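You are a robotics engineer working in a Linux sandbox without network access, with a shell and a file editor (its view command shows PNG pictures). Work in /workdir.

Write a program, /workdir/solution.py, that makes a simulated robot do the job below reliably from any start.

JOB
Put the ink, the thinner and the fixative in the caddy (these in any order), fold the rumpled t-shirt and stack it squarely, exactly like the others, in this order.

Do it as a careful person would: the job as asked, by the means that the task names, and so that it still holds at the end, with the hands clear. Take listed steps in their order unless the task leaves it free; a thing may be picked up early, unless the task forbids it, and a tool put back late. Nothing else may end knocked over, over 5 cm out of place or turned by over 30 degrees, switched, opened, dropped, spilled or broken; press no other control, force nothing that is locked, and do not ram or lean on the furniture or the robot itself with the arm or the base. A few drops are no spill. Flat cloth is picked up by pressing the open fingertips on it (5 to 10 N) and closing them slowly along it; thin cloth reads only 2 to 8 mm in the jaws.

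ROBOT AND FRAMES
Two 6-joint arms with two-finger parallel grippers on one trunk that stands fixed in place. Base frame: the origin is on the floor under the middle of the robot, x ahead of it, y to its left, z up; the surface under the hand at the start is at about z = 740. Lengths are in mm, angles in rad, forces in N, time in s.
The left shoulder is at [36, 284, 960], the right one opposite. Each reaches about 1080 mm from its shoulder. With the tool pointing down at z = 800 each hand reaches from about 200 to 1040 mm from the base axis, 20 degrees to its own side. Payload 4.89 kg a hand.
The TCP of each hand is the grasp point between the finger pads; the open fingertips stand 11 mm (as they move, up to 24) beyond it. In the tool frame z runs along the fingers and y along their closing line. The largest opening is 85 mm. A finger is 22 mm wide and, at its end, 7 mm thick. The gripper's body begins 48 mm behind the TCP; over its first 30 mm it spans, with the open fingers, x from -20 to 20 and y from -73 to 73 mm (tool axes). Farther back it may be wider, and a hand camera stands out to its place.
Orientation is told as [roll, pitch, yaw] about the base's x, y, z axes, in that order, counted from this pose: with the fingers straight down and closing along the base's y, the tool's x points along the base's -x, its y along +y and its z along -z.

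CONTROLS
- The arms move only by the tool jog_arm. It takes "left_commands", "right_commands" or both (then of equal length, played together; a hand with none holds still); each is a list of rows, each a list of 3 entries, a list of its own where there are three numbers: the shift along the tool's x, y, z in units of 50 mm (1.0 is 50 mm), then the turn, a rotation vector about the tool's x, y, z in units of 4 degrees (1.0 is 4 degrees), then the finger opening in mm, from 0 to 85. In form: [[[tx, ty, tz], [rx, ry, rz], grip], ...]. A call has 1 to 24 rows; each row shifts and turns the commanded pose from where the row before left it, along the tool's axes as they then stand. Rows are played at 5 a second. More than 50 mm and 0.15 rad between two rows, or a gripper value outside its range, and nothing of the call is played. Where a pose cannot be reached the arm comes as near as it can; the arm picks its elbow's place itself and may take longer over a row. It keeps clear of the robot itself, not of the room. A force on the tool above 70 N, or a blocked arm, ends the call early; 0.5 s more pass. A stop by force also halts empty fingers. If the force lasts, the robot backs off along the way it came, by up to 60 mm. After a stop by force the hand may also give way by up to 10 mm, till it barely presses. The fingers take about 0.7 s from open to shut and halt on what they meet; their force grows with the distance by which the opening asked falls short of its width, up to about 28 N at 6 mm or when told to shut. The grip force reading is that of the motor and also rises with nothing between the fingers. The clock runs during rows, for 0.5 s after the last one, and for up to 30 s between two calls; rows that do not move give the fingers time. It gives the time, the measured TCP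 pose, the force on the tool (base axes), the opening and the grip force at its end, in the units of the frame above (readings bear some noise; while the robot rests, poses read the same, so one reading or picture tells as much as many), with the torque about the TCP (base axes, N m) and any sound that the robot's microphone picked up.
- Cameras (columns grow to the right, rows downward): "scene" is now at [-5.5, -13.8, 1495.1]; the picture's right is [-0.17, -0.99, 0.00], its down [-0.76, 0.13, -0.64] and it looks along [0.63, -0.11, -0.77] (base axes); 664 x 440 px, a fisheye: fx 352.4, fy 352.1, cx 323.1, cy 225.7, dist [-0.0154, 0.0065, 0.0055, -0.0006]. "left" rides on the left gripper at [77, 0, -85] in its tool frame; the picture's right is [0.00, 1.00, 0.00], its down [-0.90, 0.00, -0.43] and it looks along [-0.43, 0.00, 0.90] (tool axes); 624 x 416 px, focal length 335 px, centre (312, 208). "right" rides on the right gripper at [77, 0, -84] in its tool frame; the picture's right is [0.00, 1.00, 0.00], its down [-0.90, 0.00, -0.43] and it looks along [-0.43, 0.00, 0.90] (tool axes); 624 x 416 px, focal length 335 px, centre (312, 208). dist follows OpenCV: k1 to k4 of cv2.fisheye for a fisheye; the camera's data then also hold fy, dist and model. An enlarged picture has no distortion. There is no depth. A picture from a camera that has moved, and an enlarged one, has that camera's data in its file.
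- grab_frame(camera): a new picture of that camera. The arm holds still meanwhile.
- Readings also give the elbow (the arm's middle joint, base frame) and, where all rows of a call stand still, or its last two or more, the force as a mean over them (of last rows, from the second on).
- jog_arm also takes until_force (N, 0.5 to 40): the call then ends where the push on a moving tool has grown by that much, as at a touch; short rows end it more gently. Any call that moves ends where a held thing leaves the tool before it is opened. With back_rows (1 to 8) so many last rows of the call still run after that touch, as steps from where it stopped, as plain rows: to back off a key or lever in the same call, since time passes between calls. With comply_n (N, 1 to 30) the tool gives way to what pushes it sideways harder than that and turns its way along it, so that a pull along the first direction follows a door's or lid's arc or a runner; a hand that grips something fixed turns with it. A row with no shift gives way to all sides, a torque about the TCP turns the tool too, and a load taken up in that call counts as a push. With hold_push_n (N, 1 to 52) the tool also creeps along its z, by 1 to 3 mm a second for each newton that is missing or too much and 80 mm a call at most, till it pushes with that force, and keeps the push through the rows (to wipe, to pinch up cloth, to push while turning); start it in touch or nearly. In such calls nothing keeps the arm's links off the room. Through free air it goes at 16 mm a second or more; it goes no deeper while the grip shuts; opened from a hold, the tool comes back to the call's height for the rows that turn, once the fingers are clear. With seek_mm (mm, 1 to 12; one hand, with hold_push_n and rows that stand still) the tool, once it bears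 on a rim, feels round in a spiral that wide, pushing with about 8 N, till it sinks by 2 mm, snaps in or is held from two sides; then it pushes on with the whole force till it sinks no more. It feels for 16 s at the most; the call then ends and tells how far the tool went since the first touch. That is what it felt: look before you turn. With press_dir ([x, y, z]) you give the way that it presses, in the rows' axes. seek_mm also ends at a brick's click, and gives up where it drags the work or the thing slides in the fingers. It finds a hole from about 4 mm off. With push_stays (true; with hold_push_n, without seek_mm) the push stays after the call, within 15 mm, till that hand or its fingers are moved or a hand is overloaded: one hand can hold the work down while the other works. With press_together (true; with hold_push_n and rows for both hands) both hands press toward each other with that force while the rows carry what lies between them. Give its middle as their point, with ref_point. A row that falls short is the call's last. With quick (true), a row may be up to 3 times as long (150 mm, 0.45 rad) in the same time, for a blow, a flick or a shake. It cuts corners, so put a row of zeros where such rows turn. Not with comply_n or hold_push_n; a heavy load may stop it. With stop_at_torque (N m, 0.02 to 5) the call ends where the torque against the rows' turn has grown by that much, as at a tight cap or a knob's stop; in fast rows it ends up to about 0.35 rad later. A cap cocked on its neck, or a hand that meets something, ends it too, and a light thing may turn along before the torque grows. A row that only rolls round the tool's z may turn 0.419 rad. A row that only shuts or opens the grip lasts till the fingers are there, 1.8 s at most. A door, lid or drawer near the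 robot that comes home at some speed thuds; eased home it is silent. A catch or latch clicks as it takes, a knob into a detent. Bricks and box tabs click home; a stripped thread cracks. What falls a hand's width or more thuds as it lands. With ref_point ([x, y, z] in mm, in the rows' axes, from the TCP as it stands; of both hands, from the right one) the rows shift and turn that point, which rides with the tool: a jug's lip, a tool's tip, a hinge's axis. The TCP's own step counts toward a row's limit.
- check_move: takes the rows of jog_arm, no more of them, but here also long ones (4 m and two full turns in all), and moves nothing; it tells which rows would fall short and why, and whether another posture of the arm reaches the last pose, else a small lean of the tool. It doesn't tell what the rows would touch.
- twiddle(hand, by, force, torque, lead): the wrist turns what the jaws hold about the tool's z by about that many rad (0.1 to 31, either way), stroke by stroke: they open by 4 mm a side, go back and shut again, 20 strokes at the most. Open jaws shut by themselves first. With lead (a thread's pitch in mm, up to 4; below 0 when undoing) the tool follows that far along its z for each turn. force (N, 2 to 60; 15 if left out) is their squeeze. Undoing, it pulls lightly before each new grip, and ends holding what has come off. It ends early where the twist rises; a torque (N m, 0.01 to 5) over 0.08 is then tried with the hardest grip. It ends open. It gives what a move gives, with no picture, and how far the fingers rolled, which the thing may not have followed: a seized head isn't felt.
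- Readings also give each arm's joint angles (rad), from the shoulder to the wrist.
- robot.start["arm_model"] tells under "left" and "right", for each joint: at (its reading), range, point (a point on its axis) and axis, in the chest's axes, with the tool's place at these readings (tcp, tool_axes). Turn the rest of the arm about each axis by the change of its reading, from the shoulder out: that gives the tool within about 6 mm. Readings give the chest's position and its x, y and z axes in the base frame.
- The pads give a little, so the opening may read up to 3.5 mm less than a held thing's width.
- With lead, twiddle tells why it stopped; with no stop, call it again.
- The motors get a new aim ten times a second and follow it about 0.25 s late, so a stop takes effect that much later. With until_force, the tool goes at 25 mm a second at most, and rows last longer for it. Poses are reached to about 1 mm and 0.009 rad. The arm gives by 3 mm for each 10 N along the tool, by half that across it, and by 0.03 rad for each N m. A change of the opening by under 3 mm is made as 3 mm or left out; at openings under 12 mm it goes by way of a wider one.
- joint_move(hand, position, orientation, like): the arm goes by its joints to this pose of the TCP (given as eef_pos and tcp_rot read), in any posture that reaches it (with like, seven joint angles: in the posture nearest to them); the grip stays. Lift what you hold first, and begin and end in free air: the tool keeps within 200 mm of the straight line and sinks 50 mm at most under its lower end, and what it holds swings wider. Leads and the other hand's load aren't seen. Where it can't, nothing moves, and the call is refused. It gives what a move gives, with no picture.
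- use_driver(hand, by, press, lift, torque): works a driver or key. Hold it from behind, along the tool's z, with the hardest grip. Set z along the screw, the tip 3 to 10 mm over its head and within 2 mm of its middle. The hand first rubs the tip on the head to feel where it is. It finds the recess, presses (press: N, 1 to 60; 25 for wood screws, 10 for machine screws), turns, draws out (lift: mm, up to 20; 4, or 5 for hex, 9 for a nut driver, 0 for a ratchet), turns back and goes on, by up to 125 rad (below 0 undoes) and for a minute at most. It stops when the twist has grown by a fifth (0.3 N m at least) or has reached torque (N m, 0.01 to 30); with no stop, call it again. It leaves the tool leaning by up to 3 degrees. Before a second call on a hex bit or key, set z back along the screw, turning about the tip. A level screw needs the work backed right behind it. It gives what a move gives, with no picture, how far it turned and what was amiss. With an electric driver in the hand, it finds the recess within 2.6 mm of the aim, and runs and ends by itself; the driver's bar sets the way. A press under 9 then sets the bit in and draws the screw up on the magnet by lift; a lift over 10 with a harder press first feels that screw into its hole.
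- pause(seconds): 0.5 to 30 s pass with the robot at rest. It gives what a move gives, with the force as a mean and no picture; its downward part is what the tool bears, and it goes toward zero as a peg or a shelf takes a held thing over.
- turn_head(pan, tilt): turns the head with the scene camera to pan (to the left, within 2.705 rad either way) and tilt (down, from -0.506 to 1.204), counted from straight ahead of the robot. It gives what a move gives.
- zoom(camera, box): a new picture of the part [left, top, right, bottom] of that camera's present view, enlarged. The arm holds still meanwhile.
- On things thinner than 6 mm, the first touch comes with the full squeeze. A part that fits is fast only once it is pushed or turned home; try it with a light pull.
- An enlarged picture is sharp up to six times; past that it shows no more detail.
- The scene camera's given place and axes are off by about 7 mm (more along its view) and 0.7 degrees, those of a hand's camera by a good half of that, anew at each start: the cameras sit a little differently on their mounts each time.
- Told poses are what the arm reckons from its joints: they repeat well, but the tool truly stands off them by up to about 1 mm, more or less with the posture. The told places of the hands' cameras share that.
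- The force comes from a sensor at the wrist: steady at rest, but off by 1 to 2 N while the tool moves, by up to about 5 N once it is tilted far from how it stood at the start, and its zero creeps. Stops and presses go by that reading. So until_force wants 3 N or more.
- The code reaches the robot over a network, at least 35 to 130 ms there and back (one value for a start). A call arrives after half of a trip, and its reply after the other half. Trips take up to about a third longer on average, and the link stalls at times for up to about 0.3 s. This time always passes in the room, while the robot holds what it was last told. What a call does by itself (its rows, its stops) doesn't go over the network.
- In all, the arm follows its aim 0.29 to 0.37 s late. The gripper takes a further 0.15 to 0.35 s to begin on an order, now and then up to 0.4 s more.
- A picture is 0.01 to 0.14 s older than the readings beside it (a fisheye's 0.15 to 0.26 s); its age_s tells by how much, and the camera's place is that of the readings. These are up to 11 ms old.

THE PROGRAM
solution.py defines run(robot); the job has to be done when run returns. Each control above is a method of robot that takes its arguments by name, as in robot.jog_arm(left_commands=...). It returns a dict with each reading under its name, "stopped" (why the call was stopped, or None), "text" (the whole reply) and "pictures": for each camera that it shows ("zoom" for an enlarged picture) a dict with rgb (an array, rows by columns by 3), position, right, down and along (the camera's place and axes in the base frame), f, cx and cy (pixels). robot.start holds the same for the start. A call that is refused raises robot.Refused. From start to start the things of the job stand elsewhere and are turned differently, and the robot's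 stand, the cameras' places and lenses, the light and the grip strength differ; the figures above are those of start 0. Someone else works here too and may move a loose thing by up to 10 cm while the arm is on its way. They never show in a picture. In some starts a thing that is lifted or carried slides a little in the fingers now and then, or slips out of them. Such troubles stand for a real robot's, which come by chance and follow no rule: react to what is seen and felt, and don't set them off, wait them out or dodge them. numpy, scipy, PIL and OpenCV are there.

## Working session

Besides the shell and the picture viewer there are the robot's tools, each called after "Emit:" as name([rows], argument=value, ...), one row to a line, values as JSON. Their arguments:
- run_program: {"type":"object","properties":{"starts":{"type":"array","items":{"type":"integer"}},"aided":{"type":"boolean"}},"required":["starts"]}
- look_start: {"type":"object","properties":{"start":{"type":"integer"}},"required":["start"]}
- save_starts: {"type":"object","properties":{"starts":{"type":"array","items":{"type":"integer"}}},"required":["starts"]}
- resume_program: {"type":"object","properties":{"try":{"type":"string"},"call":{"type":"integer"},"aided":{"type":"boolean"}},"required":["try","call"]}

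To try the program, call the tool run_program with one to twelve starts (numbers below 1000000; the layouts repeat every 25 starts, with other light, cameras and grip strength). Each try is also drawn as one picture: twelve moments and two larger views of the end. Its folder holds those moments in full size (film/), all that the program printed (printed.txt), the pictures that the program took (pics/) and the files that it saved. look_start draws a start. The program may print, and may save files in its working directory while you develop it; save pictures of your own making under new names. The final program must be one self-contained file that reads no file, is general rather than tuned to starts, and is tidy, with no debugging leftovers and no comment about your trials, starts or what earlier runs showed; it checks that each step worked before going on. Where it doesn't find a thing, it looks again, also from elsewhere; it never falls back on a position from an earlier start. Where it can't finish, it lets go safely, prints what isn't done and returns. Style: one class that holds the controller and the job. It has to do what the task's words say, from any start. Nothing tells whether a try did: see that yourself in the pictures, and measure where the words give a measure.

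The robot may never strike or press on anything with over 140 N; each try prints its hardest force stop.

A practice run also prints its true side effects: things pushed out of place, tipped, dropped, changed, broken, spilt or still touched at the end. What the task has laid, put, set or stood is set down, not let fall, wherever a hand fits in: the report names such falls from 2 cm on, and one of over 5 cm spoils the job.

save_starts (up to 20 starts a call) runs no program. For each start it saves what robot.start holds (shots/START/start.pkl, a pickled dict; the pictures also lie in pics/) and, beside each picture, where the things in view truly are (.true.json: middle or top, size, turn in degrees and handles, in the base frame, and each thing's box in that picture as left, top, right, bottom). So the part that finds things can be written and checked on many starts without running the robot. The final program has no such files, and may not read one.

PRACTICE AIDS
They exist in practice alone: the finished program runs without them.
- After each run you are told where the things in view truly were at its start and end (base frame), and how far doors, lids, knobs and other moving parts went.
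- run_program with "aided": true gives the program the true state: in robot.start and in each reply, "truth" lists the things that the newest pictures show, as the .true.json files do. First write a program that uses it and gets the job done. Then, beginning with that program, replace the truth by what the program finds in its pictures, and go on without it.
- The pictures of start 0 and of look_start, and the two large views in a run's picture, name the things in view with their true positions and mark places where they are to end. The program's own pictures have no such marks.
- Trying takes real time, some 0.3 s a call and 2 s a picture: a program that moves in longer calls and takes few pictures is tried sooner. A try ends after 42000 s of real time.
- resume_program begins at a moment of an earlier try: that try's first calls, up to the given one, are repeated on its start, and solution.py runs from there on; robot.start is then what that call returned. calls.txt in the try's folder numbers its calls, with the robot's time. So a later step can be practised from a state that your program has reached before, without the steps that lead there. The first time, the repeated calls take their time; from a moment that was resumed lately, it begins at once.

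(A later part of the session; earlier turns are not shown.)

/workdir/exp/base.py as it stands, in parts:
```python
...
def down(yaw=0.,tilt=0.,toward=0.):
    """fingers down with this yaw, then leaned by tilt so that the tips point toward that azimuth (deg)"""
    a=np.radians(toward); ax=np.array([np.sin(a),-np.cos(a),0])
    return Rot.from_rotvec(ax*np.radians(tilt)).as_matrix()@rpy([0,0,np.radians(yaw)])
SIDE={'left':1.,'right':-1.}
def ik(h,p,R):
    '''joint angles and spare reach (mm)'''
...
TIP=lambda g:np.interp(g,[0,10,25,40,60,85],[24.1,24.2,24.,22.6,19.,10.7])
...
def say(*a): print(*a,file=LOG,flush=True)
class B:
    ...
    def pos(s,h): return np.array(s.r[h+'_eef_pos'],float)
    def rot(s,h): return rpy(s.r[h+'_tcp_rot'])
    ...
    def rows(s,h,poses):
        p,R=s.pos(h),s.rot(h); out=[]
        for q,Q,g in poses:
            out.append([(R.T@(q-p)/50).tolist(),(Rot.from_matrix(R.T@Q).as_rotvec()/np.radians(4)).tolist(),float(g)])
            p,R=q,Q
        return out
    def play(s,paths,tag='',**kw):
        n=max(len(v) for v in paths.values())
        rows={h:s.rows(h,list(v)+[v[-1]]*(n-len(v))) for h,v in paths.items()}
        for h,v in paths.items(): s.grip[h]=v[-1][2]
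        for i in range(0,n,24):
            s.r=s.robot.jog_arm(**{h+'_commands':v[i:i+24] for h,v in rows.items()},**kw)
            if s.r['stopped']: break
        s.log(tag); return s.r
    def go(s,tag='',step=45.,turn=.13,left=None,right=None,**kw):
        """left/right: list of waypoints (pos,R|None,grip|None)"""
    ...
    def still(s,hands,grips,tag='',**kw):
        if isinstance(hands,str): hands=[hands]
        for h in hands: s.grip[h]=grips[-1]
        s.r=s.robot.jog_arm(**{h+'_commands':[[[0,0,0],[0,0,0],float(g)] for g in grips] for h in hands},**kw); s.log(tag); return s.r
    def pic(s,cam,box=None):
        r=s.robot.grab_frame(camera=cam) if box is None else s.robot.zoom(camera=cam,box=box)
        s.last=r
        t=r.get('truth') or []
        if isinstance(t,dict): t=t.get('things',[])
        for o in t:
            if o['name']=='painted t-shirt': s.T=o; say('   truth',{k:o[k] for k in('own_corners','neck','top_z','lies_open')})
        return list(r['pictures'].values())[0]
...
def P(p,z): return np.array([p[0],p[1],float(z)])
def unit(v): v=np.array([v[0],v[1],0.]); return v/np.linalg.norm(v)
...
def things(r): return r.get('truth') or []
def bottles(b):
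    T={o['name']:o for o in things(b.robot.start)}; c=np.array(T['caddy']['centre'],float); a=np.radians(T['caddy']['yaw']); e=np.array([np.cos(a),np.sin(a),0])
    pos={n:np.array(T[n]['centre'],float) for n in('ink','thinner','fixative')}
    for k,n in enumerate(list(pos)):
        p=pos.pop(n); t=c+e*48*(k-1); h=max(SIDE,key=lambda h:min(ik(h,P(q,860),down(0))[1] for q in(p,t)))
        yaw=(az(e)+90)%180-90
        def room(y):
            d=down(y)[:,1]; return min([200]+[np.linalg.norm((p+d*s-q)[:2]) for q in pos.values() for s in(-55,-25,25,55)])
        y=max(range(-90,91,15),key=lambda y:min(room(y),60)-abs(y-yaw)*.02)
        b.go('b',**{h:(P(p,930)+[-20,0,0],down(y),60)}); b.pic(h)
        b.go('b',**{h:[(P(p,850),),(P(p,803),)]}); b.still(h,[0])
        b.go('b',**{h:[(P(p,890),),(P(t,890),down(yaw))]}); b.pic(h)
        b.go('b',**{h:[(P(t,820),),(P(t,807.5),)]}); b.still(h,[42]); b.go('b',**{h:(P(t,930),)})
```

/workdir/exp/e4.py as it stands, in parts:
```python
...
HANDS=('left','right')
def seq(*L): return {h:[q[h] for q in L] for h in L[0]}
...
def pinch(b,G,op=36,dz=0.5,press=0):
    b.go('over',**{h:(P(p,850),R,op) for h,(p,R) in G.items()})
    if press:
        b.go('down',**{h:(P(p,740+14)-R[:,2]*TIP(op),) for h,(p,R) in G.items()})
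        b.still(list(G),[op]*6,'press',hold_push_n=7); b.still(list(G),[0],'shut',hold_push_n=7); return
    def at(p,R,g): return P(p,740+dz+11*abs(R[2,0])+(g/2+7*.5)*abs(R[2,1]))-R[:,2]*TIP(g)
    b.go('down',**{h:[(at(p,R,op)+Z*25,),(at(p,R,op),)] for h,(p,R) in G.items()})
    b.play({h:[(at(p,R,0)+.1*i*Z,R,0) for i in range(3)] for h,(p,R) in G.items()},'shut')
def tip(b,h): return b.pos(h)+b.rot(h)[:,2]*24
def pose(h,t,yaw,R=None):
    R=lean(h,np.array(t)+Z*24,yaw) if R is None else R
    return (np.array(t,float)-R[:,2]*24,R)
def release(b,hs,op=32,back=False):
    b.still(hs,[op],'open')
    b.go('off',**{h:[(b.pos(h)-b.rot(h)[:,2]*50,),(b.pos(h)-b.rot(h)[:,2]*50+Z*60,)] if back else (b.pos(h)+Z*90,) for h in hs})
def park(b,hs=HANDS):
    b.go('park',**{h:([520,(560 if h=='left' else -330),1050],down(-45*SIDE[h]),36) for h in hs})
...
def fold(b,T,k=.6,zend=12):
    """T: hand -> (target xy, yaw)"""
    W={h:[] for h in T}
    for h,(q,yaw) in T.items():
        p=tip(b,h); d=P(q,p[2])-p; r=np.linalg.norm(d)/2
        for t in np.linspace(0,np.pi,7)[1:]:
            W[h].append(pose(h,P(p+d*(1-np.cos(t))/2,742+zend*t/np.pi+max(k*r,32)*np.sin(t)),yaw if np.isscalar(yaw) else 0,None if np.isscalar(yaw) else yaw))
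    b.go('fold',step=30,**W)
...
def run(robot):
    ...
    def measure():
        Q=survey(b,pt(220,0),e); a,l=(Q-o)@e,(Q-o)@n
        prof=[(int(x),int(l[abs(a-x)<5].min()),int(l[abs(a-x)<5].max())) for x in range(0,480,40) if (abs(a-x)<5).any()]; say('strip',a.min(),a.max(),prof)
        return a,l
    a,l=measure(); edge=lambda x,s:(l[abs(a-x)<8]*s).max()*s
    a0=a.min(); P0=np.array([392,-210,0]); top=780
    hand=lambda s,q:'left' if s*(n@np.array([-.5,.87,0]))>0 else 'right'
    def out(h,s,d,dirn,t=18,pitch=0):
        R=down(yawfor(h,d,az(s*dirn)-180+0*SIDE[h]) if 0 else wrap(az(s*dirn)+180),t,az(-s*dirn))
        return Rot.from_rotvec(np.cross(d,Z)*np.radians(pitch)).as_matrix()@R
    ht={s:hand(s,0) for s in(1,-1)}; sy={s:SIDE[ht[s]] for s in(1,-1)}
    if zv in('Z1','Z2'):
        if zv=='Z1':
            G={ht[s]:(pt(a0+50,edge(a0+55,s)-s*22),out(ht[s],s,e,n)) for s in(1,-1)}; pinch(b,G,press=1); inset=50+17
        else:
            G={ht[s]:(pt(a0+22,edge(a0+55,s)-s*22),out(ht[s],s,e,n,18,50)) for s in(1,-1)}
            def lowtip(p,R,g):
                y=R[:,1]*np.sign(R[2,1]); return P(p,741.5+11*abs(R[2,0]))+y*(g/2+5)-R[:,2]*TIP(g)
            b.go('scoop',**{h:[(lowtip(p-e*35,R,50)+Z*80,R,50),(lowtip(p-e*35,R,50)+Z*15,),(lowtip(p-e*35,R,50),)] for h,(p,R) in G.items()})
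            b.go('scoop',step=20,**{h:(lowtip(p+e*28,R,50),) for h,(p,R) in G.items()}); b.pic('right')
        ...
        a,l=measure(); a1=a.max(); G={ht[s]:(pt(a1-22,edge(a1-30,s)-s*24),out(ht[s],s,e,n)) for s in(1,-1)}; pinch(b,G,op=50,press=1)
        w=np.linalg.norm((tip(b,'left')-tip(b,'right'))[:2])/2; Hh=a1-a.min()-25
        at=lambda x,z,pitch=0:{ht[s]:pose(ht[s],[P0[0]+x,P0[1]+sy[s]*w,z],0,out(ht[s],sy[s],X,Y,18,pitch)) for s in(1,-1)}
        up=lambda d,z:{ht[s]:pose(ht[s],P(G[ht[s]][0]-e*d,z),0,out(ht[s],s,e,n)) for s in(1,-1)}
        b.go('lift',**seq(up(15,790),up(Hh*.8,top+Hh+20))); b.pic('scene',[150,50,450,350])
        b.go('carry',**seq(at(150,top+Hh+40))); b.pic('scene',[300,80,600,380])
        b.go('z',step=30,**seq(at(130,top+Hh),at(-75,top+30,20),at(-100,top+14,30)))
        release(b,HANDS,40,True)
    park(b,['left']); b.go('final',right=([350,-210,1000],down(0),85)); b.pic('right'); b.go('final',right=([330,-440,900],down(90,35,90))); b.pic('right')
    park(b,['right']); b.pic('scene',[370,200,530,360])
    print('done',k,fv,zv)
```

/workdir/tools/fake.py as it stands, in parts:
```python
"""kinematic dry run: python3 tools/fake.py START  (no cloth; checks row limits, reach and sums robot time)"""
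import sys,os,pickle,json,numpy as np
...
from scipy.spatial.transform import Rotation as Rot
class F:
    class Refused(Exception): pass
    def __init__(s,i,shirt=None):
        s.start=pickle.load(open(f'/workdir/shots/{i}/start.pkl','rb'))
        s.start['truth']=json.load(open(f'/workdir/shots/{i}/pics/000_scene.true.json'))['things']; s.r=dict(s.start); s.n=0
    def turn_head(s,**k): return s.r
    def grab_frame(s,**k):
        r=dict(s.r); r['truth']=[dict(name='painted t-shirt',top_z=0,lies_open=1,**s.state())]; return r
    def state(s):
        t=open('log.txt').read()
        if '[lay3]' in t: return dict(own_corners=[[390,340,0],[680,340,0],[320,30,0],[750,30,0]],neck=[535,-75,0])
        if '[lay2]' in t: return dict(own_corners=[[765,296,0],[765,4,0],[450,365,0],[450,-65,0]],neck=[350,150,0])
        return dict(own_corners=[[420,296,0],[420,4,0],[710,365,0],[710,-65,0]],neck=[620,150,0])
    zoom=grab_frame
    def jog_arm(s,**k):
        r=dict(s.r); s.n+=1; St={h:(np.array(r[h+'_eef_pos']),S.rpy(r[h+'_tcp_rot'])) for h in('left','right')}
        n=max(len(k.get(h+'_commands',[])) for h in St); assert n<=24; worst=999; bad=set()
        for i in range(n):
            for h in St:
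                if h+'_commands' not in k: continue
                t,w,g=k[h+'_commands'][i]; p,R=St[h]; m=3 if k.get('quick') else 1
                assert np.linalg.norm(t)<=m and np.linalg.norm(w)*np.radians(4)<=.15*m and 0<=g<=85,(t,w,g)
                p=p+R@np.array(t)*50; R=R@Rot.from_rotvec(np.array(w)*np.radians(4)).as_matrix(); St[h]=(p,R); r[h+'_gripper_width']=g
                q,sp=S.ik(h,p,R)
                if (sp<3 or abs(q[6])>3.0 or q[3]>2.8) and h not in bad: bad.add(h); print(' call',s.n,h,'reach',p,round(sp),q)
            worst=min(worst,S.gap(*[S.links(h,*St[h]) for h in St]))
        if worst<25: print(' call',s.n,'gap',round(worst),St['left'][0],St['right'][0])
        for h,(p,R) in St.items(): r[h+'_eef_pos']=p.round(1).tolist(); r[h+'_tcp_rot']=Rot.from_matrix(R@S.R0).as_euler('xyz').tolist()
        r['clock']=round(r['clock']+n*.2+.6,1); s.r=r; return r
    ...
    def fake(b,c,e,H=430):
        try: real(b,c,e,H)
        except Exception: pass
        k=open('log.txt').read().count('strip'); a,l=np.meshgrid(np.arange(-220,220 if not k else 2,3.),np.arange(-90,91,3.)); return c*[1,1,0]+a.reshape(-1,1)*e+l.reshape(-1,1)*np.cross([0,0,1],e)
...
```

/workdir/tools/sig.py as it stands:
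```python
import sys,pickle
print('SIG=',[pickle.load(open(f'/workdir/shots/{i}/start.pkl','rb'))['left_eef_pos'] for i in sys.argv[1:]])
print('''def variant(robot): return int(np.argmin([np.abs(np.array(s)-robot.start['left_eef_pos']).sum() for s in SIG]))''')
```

View /workdir/view/tops2.png

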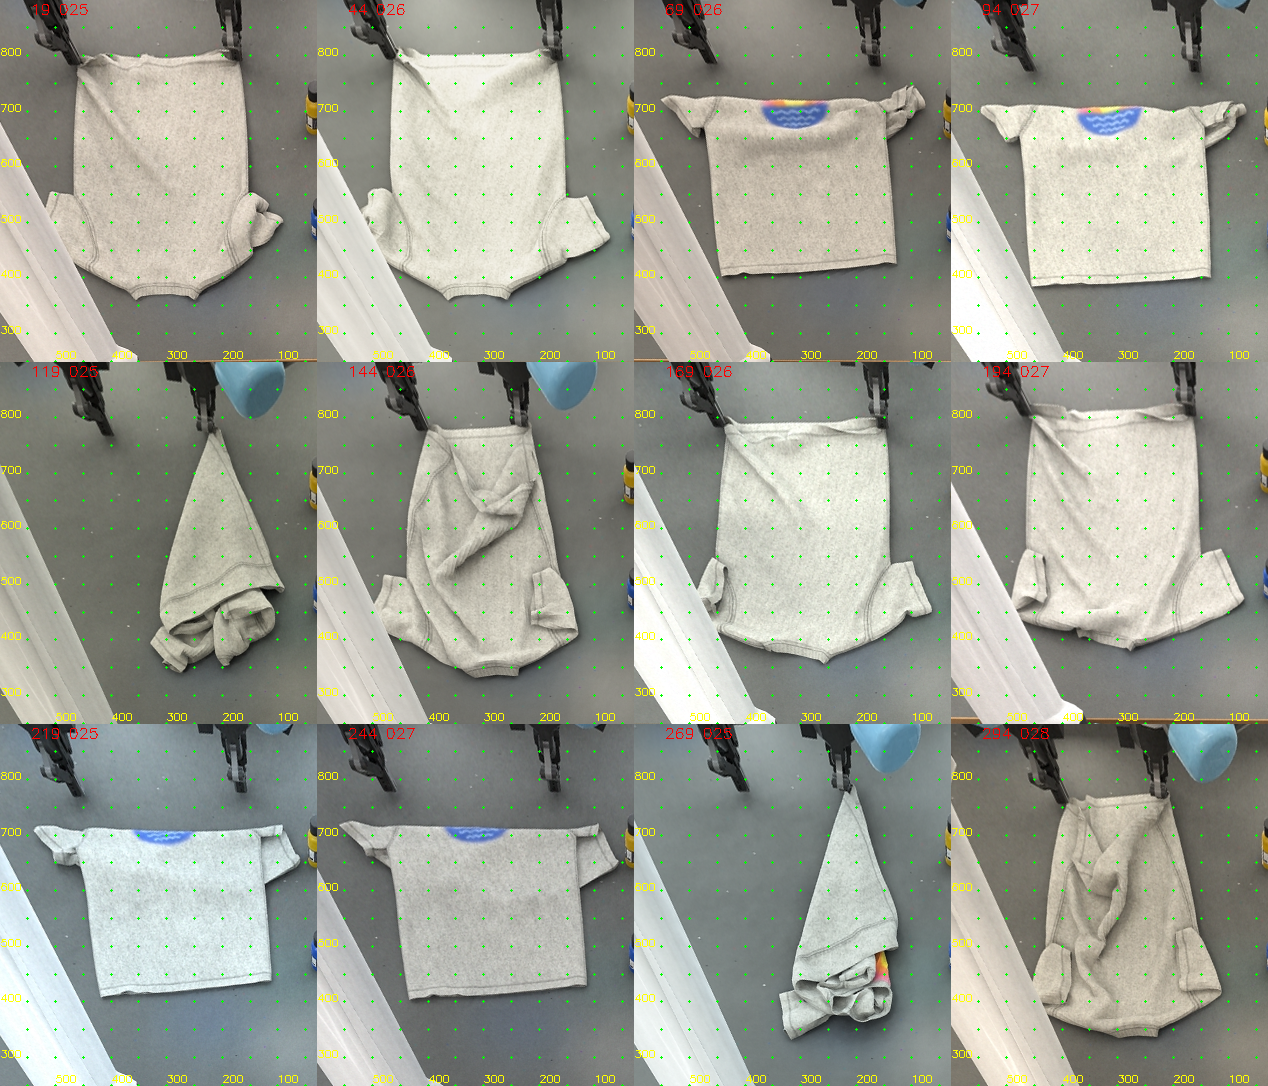

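View /workdir/view/tops.png

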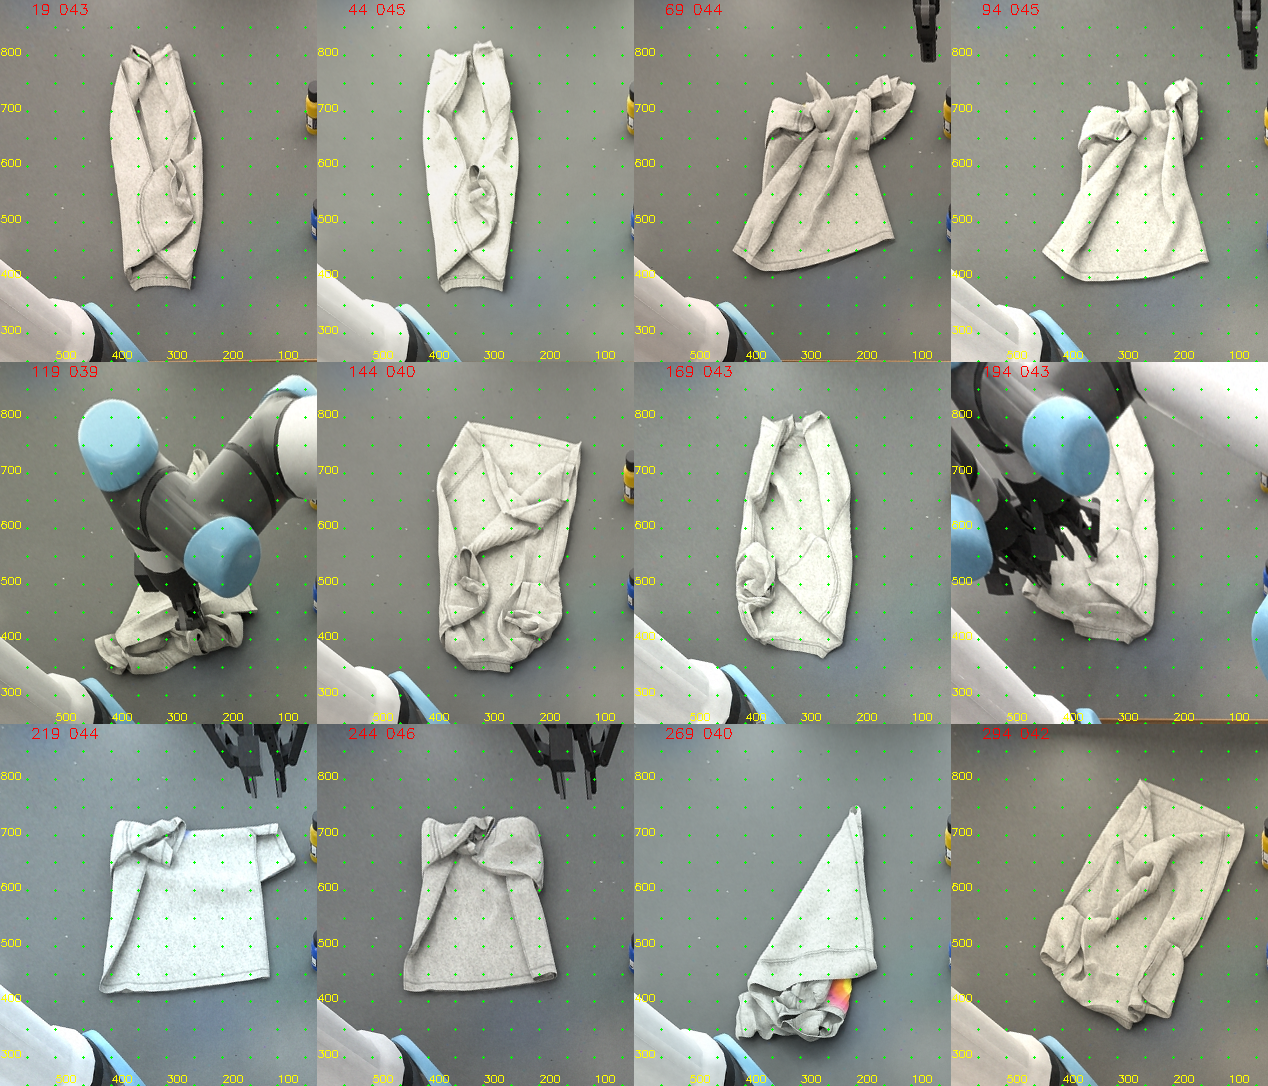

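```bash
cd /workdir; python3 - <<'E'
s=open('exp/e4.py').read()
s=s.replace(s.split('\n')[0],"VAR=[('a','Z1'),('a','Z4'),('a','Z3'),('b','Z5'),('b','Z6'),('c','Z3'),('c','Z5'),('c','Z1'),('Pa','Z4'),('Pb','Z5'),('Pa','Z6'),('d','Z4')]")
i=s.index("    if zv in('Z1','Z2'):"); j=s.index("    park(b,['left']); b.go('final'")
new='''    def Rs(d,e,t,phi=0):
        t,phi=np.radians([t,phi]); z=-d*np.sin(t)-Z*np.cos(t); u=unit(-d)*-np.cos(t)*-1+Z*np.sin(t); x=-e*np.cos(phi)+u*np.sin(phi)
        return np.stack([x,np.cross(z,x),z],1)
    def sidegrasp(x,e_,t,deep=22):
        op=44 if t<30 else 50; E={ht[s]:(pt(x,edge(x,s)),s*n,Rs(s*n,e_,t)) for s in(1,-1)}
        def low(p,R,g): return P(p,741)+R[:,1]*np.sign(R[2,1])*(g/2+6)-R[:,2]*TIP(g)
        b.go('side',**{h:(low(p+d*20,R,op)+Z*90,R,op) for h,(p,d,R) in E.items()})
        b.go('side',**{h:[(low(p+d*20,R,op)+Z*20,),(low(p+d*20,R,op),)] for h,(p,d,R) in E.items()})
        if t<30: steps=[(10,36),(0,27),(-8,18),(-14,0),(-deep+6,0),(-deep+6,0)]
        else: steps=[(0,op),(-14,op),(-deep,op),(-deep,38),(-deep,26),(-deep,14),(-deep,0),(-deep,0),(-deep,0)]
        b.play({h:[(low(p+d*k,R,g)+Z*(1.5 if g<op else 0),R,g) for k,g in steps] for h,(p,d,R) in E.items()},'shut')
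        return {h:P(tip(b,h),0) for h in HANDS}
    span=lambda:np.linalg.norm((tip(b,'left')-tip(b,'right'))[:2])/2
    def sideoff(dirs):
        b.go('open',**{h:(b.pos(h)+Z*7,None,24) for h in HANDS}); b.still(HANDS,[24],'open')
        b.go('off',step=25,**{h:[(b.pos(h)+dirs[h]*45+Z*8,),(b.pos(h)+dirs[h]*60+Z*90,)] for h in HANDS})
    YD={h:Y*SIDE[h] for h in HANDS}
    if zv=='Z1':
        G={ht[s]:(pt(a0+50,edge(a0+55,s)-s*22),out(ht[s],s,e,n)) for s in(1,-1)}; pinch(b,G,press=1); inset=50+17
        w=span(); Hh=a.max()-a0-inset; say('w',w,'H',Hh)
        at=lambda x,z,pitch=0:{ht[s]:pose(ht[s],[P0[0]+x,P0[1]+sy[s]*w,z],0,out(ht[s],sy[s],X,Y,18,pitch)) for s in(1,-1)}
        up=lambda d,z:{ht[s]:pose(ht[s],P(G[ht[s]][0]+e*d,z),0,out(ht[s],s,e,n)) for s in(1,-1)}
        b.go('lift',**seq(up(20,800),up(Hh*.8,top+Hh+20))); b.pic('scene',[150,0,450,300])
        b.go('carry',**seq(at(100,top+Hh+40))); b.pic('scene',[300,30,600,330])
        b.go('z',step=30,**seq(at(85,top+Hh),at(-112,top+222-inset+15))); b.pic('scene',[300,120,600,420])
        r=222-inset; p1=-20
        b.go('z',step=30,**seq(at(-112+r*.4,top+20+r*.75,p1*.4),at(-112+r*.8,top+20+r*.3,p1*.8),at(-112+r,top+22,p1)))
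        release(b,HANDS,36,True)
    elif zv in('Z4','Z5'):
        inset=50; G=sidegrasp(a0+inset,e,22 if zv=='Z4' else 50); w=span()-2; Hh=a.max()-a0-inset; say('w',w,'H',Hh)
        at=lambda x,z,phi,t=62:{h:pose(h,[P0[0]+x,P0[1]+SIDE[h]*w,z],0,Rs(YD[h],X,t,phi)) for h in HANDS}
        up=lambda d,z,t,phi:{ht[s]:pose(ht[s],P(G[ht[s]]+e*d,z),0,Rs(s*n,e,t,phi)) for s in(1,-1)}
        b.go('lift',**seq(up(15,800,50,20),up(Hh*.5,top+Hh*.65,62,70),up(Hh*.8,top+Hh+20,62,90))); b.pic('scene',[150,0,450,300])
        b.go('carry',**seq(at(100,top+Hh+40,90))); b.pic('scene',[300,30,600,330])
        b.go('z',step=30,**seq(at(85,top+Hh,90),at(-112,top+222-inset+15,90))); b.pic('scene',[300,120,600,420])
        r=222-inset
        b.go('z',step=30,**seq(at(-112+r*.4,top+20+r*.75,120),at(-112+r*.8,top+20+r*.3,155),at(-112+r,top+22,180)))
        b.pic('scene',[370,200,530,360]); sideoff(YD)
    elif zv=='Z3':
        a1=a.max(); G={ht[s]:(pt(a1-28,edge(a1-30,s)-s*20),out(ht[s],s,e,n,22)) for s in(1,-1)}; pinch(b,G,press=1)
        fold(b,{ht[s]:(pt(2*(a0+222)-(a1-28)+35,co(G[ht[s]][0])[1]),G[ht[s]][1]) for s in(1,-1)},zend=25); release(b,HANDS,32,True); park(b)
        a,l=measure(); a1=a.max(); G={ht[s]:(pt(a1-22,edge(a1-30,s)-s*24),out(ht[s],s,e,n)) for s in(1,-1)}; pinch(b,G,op=50,press=1)
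        w=span(); Hh=a1-a.min()-25
        at=lambda x,z,pitch=0:{ht[s]:pose(ht[s],[P0[0]+x,P0[1]+sy[s]*w,z],0,out(ht[s],sy[s],X,Y,18,pitch)) for s in(1,-1)}
        up=lambda d,z:{ht[s]:pose(ht[s],P(G[ht[s]][0]-e*d,z),0,out(ht[s],s,e,n)) for s in(1,-1)}
        b.go('lift',**seq(up(15,790),up(Hh*.8,top+Hh+20))); b.pic('scene',[150,50,450,350])
        b.go('carry',**seq(at(150,top+Hh+40))); b.pic('scene',[300,80,600,380])
        b.go('z',step=30,**seq(at(130,top+Hh),at(-70,top+35),at(-95,top+14)))
        release(b,HANDS,40,True)
    else:
        a1=a.max(); G=sidegrasp(a1-30,-e,22); r=(a1-30)-(a0+222)
        up=lambda d,z,t,phi:{ht[s]:pose(ht[s],P(G[ht[s]]-e*d,z),0,Rs(s*n,-e,t,phi)) for s in(1,-1)}
        b.go('fold',step=30,**seq(*[up((r-6)*(1-np.cos(t)),748+22*t/np.pi+.62*r*np.sin(t),min(22+t*35,55),np.degrees(t)) for t in np.linspace(0,np.pi,7)[1:]]))
        sideoff({ht[s]:s*n for s in(1,-1)}); b.go('unroll',**{ht[s]:(b.pos(ht[s])+Z*80,Rs(s*n,-e,30,90)) for s in(1,-1)}); park(b)
        a,l=measure(); a1=a.max(); G=sidegrasp(a1-30,-e,45); w=span()-2; Hh=a1-a.min()-30
        at=lambda x,z,phi,t=62:{h:pose(h,[P0[0]+x,P0[1]+SIDE[h]*w,z],0,Rs(YD[h],-X,t,phi)) for h in HANDS}
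        b.go('lift',**seq(up(15,795,50,20),up(Hh*.8,top+Hh+20,62,90))); b.pic('scene',[150,50,450,350])
        b.go('carry',**seq(at(150,top+Hh+40,90))); b.pic('scene',[300,80,600,380])
        b.go('z',step=30,**seq(at(130,top+Hh,90),at(20,top+Hh*.5,130),at(-82,top+16,180)))
        b.pic('scene',[370,200,530,360]); sideoff(YD)
    if zv in('Z4','Z5','Z6'): b.go('unroll',**{h:(b.pos(h)+Z*80,Rs(YD[h],X,30,90)) for h in HANDS})
'''
s=s[:i]+new+s[j:]
s=s.replace("u=unit(-d)*-np.cos(t)*-1+Z*np.sin(t)","u=-d*np.cos(t)+Z*np.sin(t)")
open('exp/e4.py','w').write(s)
s=open('tools/fake.py').read()
s=s.replace("if (sp<3 or abs(q[6])>3.0 or q[3]>2.8) and h not in bad","if (q is None or sp<3 or abs(q[6])>3.0 or q[3]>2.8 or not .3<q[5]<2.85) and h not in bad")
s=s.replace("print(' call',s.n,h,'reach',p,round(sp),q)","print(' call',s.n,h,'reach',p,round(sp),q,last())")
s=s.replace("St['left'][0],St['right'][0])","St['left'][0],St['right'][0],last())")
s=s.replace("class F:","last=lambda:'after '+open('log.txt').read().split('\\n[')[-1][:8]\nclass F:")
open('tools/fake.py','w').write(s)
E
(cat exp/base.py; python3 tools/sig.py 19 44 69 94 119 144 169 194 219 244 269 294; cat exp/e4.py) > solution.py; for s in 19 44 69 94 119 144 169 194 219 244 269 294; do python3 tools/fake.py $s 2>&1 | tail -8; done
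```

```text
done 0 a Z1
19 calls 83 clock 153.8
 call 76 left reach [ 362.6 -122.3  924.8] 464 [0.5 0.5 0.  2.3 3.5 0.7 3.1] after z] t=137
 call 80 left reach [452.  -62.3 928.8] 423 [ 0.3  0.4  0.   2.1  2.8  0.6 -3. ] after off] t=1
done 1 a Z4
44 calls 84 clock 160.4
done 2 a Z3
69 calls 91 clock 168.0
 call 69 left reach [ 348.8 -126.6  940.3] 468 [0.5 0.5 0.  2.3 3.5 0.7 3. ] after z] t=127
 call 73 left reach [452.  -66.6 928.8] 420 [ 0.3  0.4  0.   2.1  2.9  0.6 -3. ] after off] t=1
done 3 b Z5
94 calls 77 clock 150.0
 call 63 left reach [728.2 233.9 885.3] 241 [-0.   0.6  0.   1.6  2.1  1.2 -3. ] after look] t=
 call 64 left reach [748.  242.2 826.8] 229 [-0.1  0.7  0.   1.5  2.2  1.2  3.1] after side] t=
 call 65 left reach [748.  236.4 772.8] 234 [-0.1  0.8  0.   1.6  2.3  1.2  3.1] after side] t=
 call 66 right reach [733.5  68.6 803.4] 168 [ 0.3  0.9  0.   1.3  2.4  1.  -3.1] after shut] t=
 call 74 left reach [533.9 238.7 902. ] 455 [-0.2  0.1  0.   2.2  2.3  0.9 -3.1] after look] t=
 call 77 right reach [500.4  67.5 829.4] 395 [ 0.3  0.7  0.   2.1  3.1  0.8 -3.1] after shut] t=
done 4 b Z6
119 calls 87 clock 175.8
 call 8 gap 12 [ 616.8  136.1 1013. ] [649.  27. 930.] after b] t=9.8
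 call 9 gap 16 [ 616.8  136.1 1013. ] [669.  27. 803.] after b] t=11.
 call 10 gap 23 [ 616.8  136.1 1013. ] [669.  27. 803.] after b] t=13.
 call 11 gap 18 [ 616.8  136.1 1013. ] [ 696. -239.  890.] after ] t=13.8
done 5 c Z3
144 calls 77 clock 148.2
 call 62 left reach [ 348.8 -126.6  940.3] 468 [0.5 0.5 0.  2.3 3.5 0.7 3. ] after z] t=118
 call 66 left reach [452.  -66.6 928.8] 420 [ 0.3  0.4  0.   2.1  2.9  0.6 -3. ] after off] t=1
done 6 c Z5
169 calls 70 clock 141.0
done 7 c Z1
194 calls 69 clock 134.0
 call 61 left reach [ 445.3  159.  1043.5] 562 [ 0.5 -0.   0.   2.5  3.5  2.   3.1] after shut] t=
 call 61 gap 13 [ 445.3  275.4 1199.3] [ 624.7  275.4 1199.3] after shut] t=
 call 62 left reach [ 448.6  247.  1200.7] 516 [ 0.1 -0.6  0.   2.4  2.9  1.5  3.1] after lift] t=
 call 62 right reach [ 615.2  234.5 1200.7] -209 [0.6 1.1 0.  0.  0.2 1.  0.4] after lift] t=
 call 64 left reach [ 362.6 -122.3  924.8] 464 [0.5 0.5 0.  2.3 3.5 0.7 3.1] after z] t=127
 call 68 left reach [452.  -62.3 928.8] 423 [ 0.3  0.4  0.   2.1  2.8  0.6 -3. ] after off] t=1
done 8 Pa Z4
219 calls 72 clock 150.0
 call 61 left reach [ 449.6  159.  1043.5] 559 [ 0.5 -0.   0.   2.5  3.5  2.   3.1] after shut] t=
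 call 61 gap 13 [ 449.6  275.4 1199.3] [ 620.4  275.4 1199.3] after shut] t=
 call 62 left reach [ 452.9  244.5 1200.8] 514 [ 0.1 -0.6  0.   2.4  2.9  1.5  3.1] after lift] t=
 call 62 right reach [ 610.5  231.6 1200.8] -203 [0.6 1.1 0.  0.  0.2 1.  0.4] after lift] t=
 call 64 left reach [ 348.8 -126.6  940.3] 468 [0.5 0.5 0.  2.3 3.5 0.7 3. ] after z] t=126
 call 68 left reach [452.  -66.6 928.8] 420 [ 0.3  0.4  0.   2.1  2.9  0.6 -3. ] after off] t=1
done 9 Pb Z5
244 calls 72 clock 149.8
 call 69 right reach [625.4  58.3 886.8] 2 [0.5 1.3 0.  0.1 0.7 1.4 1.7] after look] t=
 call 70 right reach [637.8 104.  832.6] -20 [0.5 1.4 0.  0.  0.7 1.2 1.9] after side] t=
 call 71 right reach [617.8 104.  777.6] 2 [0.5 1.4 0.  0.1 0.9 1.2 1.9] after side] t=
 call 72 right reach [616.3  99.  779.3] 1 [0.5 1.5 0.  0.1 0.8 1.2 1.8] after shut] t=
 call 72 gap 5 [ 450.   -47.2 1000.3] [ 620.   -47.2 1000.3] after shut] t=
 call 73 left reach [ 478.3  -71.7 1006.4] 424 [ 0.7  0.4  0.   2.1  3.6  1.8 -3. ] after lift] t=
done 10 Pa Z6
269 calls 82 clock 176.0
 call 76 left reach [ 362.6 -122.3  924.8] 464 [0.5 0.5 0.  2.3 3.5 0.7 3.1] after z] t=138
 call 80 left reach [452.  -62.3 928.8] 423 [ 0.3  0.4  0.   2.1  2.8  0.6 -3. ] after off] t=1
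done 11 d Z4
294 calls 84 clock 161.0
```

```bash
cd /workdir; python3 - <<'E'
s=open('exp/e4.py').read()
s=s.replace(s.split('\n')[0],"VAR=[('a','Z1'),('a','Z4'),('a','Z3'),('b','Z5'),('b','Z6'),('c','Z3'),('c','Z5'),('c','Z4'),('Pa','Z1'),('Pb','Z1'),('c','Z6'),('d','Z4')]")
s=s.replace("at(-112+r*.8,top+20+r*.3,155),at(-112+r,top+22,180)","at(-112+r*.8,top+20+r*.3,145),at(-112+r,top+22,155)")
s=s.replace("def sidegrasp(x,e_,t,deep=22):","def sidegrasp(x,e_,t,deep=22,phi=0):").replace("Rs(s*n,e_,t)) for","Rs(s*n,e_,t,phi)) for")
s=s.replace("return P(p,741)+R","return P(p,741+11*abs(R[2,0]))+R")
s=s.replace("sidegrasp(a1-30,-e,22)","sidegrasp(a1-30,-e,22,phi=20)").replace("sidegrasp(a1-30,-e,45)","sidegrasp(a1-30,-e,45,phi=20)").replace("up(15,795,50,20)","up(15,795,50,35)")
s=s.replace("    bottles(b)\n","    b.go('park',left=([520,450,1050],down(0)))\n    bottles(b)\n")
s=s.replace("b.go('lift',**seq(up(20,800),up(Hh*.8,top+Hh+20)))","b.go('lift',**seq(up(20,800),up(Hh*(.8 if fv<'Q' and 0 or fv[0]!='P' else .15),top+Hh+20)))")
open('exp/e4.py','w').write(s)
E
(cat exp/base.py; python3 tools/sig.py 19 44 69 94 119 144 169 194 219 244 269 294; cat exp/e4.py) > solution.py; for s in 19 44 69 94 119 144 169 194 219 244 269 294; do python3 tools/fake.py $s 2>&1 | tail -8; done
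```

```text
done 0 a Z1
19 calls 84 clock 156.2
 call 77 left reach [ 366.  -122.3  920.9] 462 [0.5 0.5 0.  2.2 3.5 0.7 3.1] after z] t=140
 call 81 left reach [452.  -62.3 918.3] 440 [0.3 0.5 0.  2.2 3.1 0.6 3.1] after off] t=1
done 1 a Z4
44 calls 85 clock 162.0
done 2 a Z3
69 calls 92 clock 170.8
 call 70 left reach [ 348.8 -126.6  940.3] 468 [0.5 0.5 0.  2.3 3.5 0.7 3. ] after z] t=129
 call 74 left reach [452.  -66.6 918.3] 437 [ 0.3  0.5  0.   2.2  3.1  0.6 -3.1] after off] t=1
done 3 b Z5
94 calls 78 clock 151.8
 call 67 right reach [737.9  70.  788.1] 153 [0.3 0.9 0.  1.2 2.4 1.1 3.1] after shut] t=
 call 75 left reach [529.7 229.3 927.9] 465 [-0.2  0.1  0.   2.3  2.4  1.  -3.1] after look] t=
 call 75 right reach [518.4  45.9 869. ] 381 [ 0.3  0.5  0.   2.   2.8  0.8 -3. ] after look] t=
 call 76 right reach [518.4  45.9 834. ] 384 [ 0.3  0.6  0.   2.   2.9  0.8 -3. ] after side] t=
 call 77 right reach [518.4  65.9 779. ] 370 [ 0.4  0.7  0.   2.   3.1  0.8 -3. ] after side] t=
 call 78 right reach [521.9  68.4 780.9] 368 [ 0.4  0.7  0.   2.   3.1  0.8 -3.1] after shut] t=
done 4 b Z6
119 calls 88 clock 178.8
done 5 c Z3
144 calls 78 clock 151.0
 call 63 left reach [ 348.8 -126.6  940.3] 468 [0.5 0.5 0.  2.3 3.5 0.7 3. ] after z] t=120
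 call 67 left reach [452.  -66.6 918.3] 437 [ 0.3  0.5  0.   2.2  3.1  0.6 -3.1] after off] t=1
done 6 c Z5
169 calls 71 clock 142.4
 call 63 left reach [ 366.  -122.3  920.9] 462 [0.5 0.5 0.  2.2 3.5 0.7 3.1] after z] t=120
 call 67 left reach [452.  -62.3 918.3] 440 [0.3 0.5 0.  2.2 3.1 0.6 3.1] after off] t=1
done 7 c Z4
194 calls 71 clock 142.2
 call 63 right reach [ 610.4   20.6 1193.8] -4 [ 0.4  0.9  0.   0.   0.6  1.4 -2.7] after shut] t=
done 8 Pa Z1
219 calls 72 clock 147.0
 call 63 right reach [ 610.4   20.6 1193.8] -4 [ 0.4  0.9  0.   0.   0.6  1.4 -2.7] after shut] t=
done 9 Pb Z1
244 calls 72 clock 146.6
 call 60 right reach [737.9  70.  788.1] 153 [0.3 0.9 0.  1.2 2.4 1.1 3.1] after shut] t=
 call 68 left reach [529.7 229.3 927.9] 465 [-0.2  0.1  0.   2.3  2.4  1.  -3.1] after look] t=
 call 68 right reach [518.4  45.9 869. ] 381 [ 0.3  0.5  0.   2.   2.8  0.8 -3. ] after look] t=
 call 69 right reach [518.4  45.9 834. ] 384 [ 0.3  0.6  0.   2.   2.9  0.8 -3. ] after side] t=
 call 70 right reach [518.4  65.9 779. ] 370 [ 0.4  0.7  0.   2.   3.1  0.8 -3. ] after side] t=
 call 71 right reach [521.9  68.4 780.9] 368 [ 0.4  0.7  0.   2.   3.1  0.8 -3.1] after shut] t=
done 10 c Z6
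269 calls 81 clock 169.2
 call 77 left reach [ 366.  -122.3  920.9] 462 [0.5 0.5 0.  2.2 3.5 0.7 3.1] after z] t=140
 call 81 left reach [452.  -62.3 918.3] 440 [0.3 0.5 0.  2.2 3.1 0.6 3.1] after off] t=1
done 11 d Z4
294 calls 85 clock 162.4
```

```bash
cd /workdir; python3 - <<'E'
s=open('exp/base.py').read()
s=s.replace("""        p,R=s.pos(h),s.rot(h); out=[]
        for q,Q,g in poses:
""","""        p,R=s.pos(h),s.rot(h); out=[]; q6=ik(h,p,R)[0][6]
        for q,Q,g in poses:
            j=ik(h,q,Q)[0]
            if j is not None:
                q6+=(j[6]-q6+np.pi)%(2*np.pi)-np.pi; ex=q6-np.clip(q6,-2.97,2.97); Q=Q@Rot.from_rotvec([0,0,SIDE[h]*ex]).as_matrix(); q6-=ex
""")
s=s.replace("""            out.append([(R.T@(q-p)/50).tolist(),(Rot.from_matrix(R.T@Q).as_rotvec()/np.radians(4)).tolist(),float(g)])
""","""            w=Rot.from_matrix(R.T@Q).as_rotvec(); w*=min(1,.149/max(np.linalg.norm(w),1e-9)); Q=R@Rot.from_rotvec(w).as_matrix()
            out.append([(R.T@(q-p)/50).tolist(),(w/np.radians(4)).tolist(),float(g)])
""")
open('exp/base.py','w').write(s)
s=open('exp/e4.py').read()
s=s.replace("""        return np.stack([x,np.cross(z,x),z],1)
""","""        if FL[int(np.sign(d@Y))]: x=-x
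        return np.stack([x,np.cross(z,x),z],1)
    FL={1:0,-1:0}
    def flips(e_,ends,t):
        for s in(1,-1):
            h=ht[s]; bad=[]
            for f in(0,1):
                FL[s]=f; q=np.unwrap([ik(h,*pose(h,P(ends[0]+(ends[1]-ends[0])*k+Y*s*80,790),0,Rs(Y*s,e_,min(t+k*100,62),180*k)))[0][6] for k in np.linspace(0,1,9)])
                q-=np.round(q.mean()/2/np.pi)*2*np.pi; bad.append(np.abs(q).max())
            FL[s]=int(np.argmin(bad)); say('flip',h,bad,FL[s])
""")
s=s.replace("inset=50; G=sidegrasp(a0+inset,e,22 if zv=='Z4' else 50)","inset=50; flips(X,[pt(a0+50,0),P0+X*60],22 if zv=='Z4' else 50); G=sidegrasp(a0+inset,e,22 if zv=='Z4' else 50,phi=10)")
s=s.replace("top+20+r*.3,145),at(-112+r,top+22,155)","top+20+r*.3,155),at(-112+r,top+22,175)")
s=s.replace("a1=a.max(); G=sidegrasp(a1-30,-e,22,phi=20)","a1=a.max(); flips(-X,[pt(a1-30,0),pt(a0+30,0)],22); G=sidegrasp(a1-30,-e,22,phi=10)")
s=s.replace("a1=a.max(); G=sidegrasp(a1-30,-e,45,phi=20)","a1=a.max(); flips(-X,[pt(a1-30,0),P0-X*80],45); G=sidegrasp(a1-30,-e,45,phi=10)")
s=s.replace("up(Hh*(.8 if fv<'Q' and 0 or fv[0]!='P' else .15),top+Hh+20)","up(Hh*(.8 if fv[0]!='P' else .05),top+Hh+20)")
open('exp/e4.py','w').write(s)
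E
(cat exp/base.py; python3 tools/sig.py 19 44 69 94 119 144 169 194 219 244 269 294; cat exp/e4.py) > solution.py; for s in 19 44 69 94 119 144 169 194 219 244 269 294; do python3 tools/fake.py $s 2>&1 | tail -8; grep flip /tmp/log.txt; done
```

```text
done 0 a Z1
19 calls 84 clock 156.2
done 1 a Z4
44 calls 85 clock 161.4
flip left [np.float64(3.884987993799185), np.float64(3.287231100474452)] 1
flip right [np.float64(2.17429077654469), np.float64(2.5020747968124075)] 0
done 2 a Z3
69 calls 92 clock 170.8
done 3 b Z5
94 calls 78 clock 151.8
flip left [np.float64(3.884987993799185), np.float64(3.79759241549971)] 1
flip right [np.float64(2.17429077654469), np.float64(2.5563148395851556)] 0
 call 79 right reach [ 413.5  -14.7 1004.7] 505 [ 0.2  0.1  0.   2.4  2.7  0.5 -3.1] after lift] t=
done 4 b Z6
119 calls 89 clock 184.0
flip left [np.float64(3.0728534702663404), np.float64(4.096577644752779)] 0
flip right [np.float64(3.512275408796288), np.float64(2.4832126702283572)] 1
flip left [np.float64(2.747906185654859), np.float64(2.21594872850891)] 1
flip right [np.float64(3.5918414878817124), np.float64(4.360783952498863)] 0
done 5 c Z3
144 calls 78 clock 151.0
done 6 c Z5
169 calls 71 clock 142.4
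flip left [np.float64(3.884987993799185), np.float64(3.79759241549971)] 1
flip right [np.float64(2.17429077654469), np.float64(2.5563148395851556)] 0
done 7 c Z4
194 calls 71 clock 141.6
flip left [np.float64(3.884987993799185), np.float64(3.287231100474452)] 1
flip right [np.float64(2.17429077654469), np.float64(2.5020747968124075)] 0
done 8 Pa Z1
219 calls 72 clock 147.0
done 9 Pb Z1
244 calls 72 clock 146.6
 call 72 right reach [ 413.5  -14.7 1004.7] 505 [ 0.2  0.1  0.   2.4  2.7  0.5 -3.1] after lift] t=
done 10 c Z6
269 calls 82 clock 174.4
flip left [np.float64(3.0728534702663404), np.float64(4.096577644752779)] 0
flip right [np.float64(3.512275408796288), np.float64(2.4832126702283572)] 1
flip left [np.float64(2.747906185654859), np.float64(2.21594872850891)] 1
flip right [np.float64(3.5918414878817124), np.float64(4.360783952498863)] 0
done 11 d Z4
294 calls 85 clock 161.8
flip left [np.float64(3.884987993799185), np.float64(3.287231100474452)] 1
flip right [np.float64(2.17429077654469), np.float64(2.5020747968124075)] 0
```

```bash
cd /workdir; python3 - <<'E'
s=open('exp/e4.py').read()
s=s.replace("q-=np.round(q.mean()/2/np.pi)*2*np.pi; bad.append(np.abs(q).max())","q-=np.round(q.mean()/2/np.pi)*2*np.pi; bad.append(round(np.abs(q).max()+3*max(abs(q[0])-3.2,0),2))")
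open('exp/e4.py','w').write(s)
E
(cat exp/base.py; python3 tools/sig.py 19 44 69 94 119 144 169 194 219 244 269 294; cat exp/e4.py) > solution.py; for s in 44 94 119; do python3 tools/fake.py $s 2>&1 | tail -8; grep flip /tmp/log.txt; done
```

```text
done 1 a Z4
44 calls 85 clock 161.4
flip left [np.float64(3.88), np.float64(3.55)] 1
flip right [np.float64(2.17), np.float64(2.5)] 0
done 3 b Z5
94 calls 78 clock 152.6
flip left [np.float64(3.88), np.float64(5.59)] 0
flip right [np.float64(2.17), np.float64(2.56)] 0
done 4 b Z6
119 calls 88 clock 177.6
flip left [np.float64(3.07), np.float64(4.1)] 0
flip right [np.float64(4.45), np.float64(2.48)] 1
flip left [np.float64(2.75), np.float64(2.22)] 1
flip right [np.float64(4.77), np.float64(4.36)] 1
```

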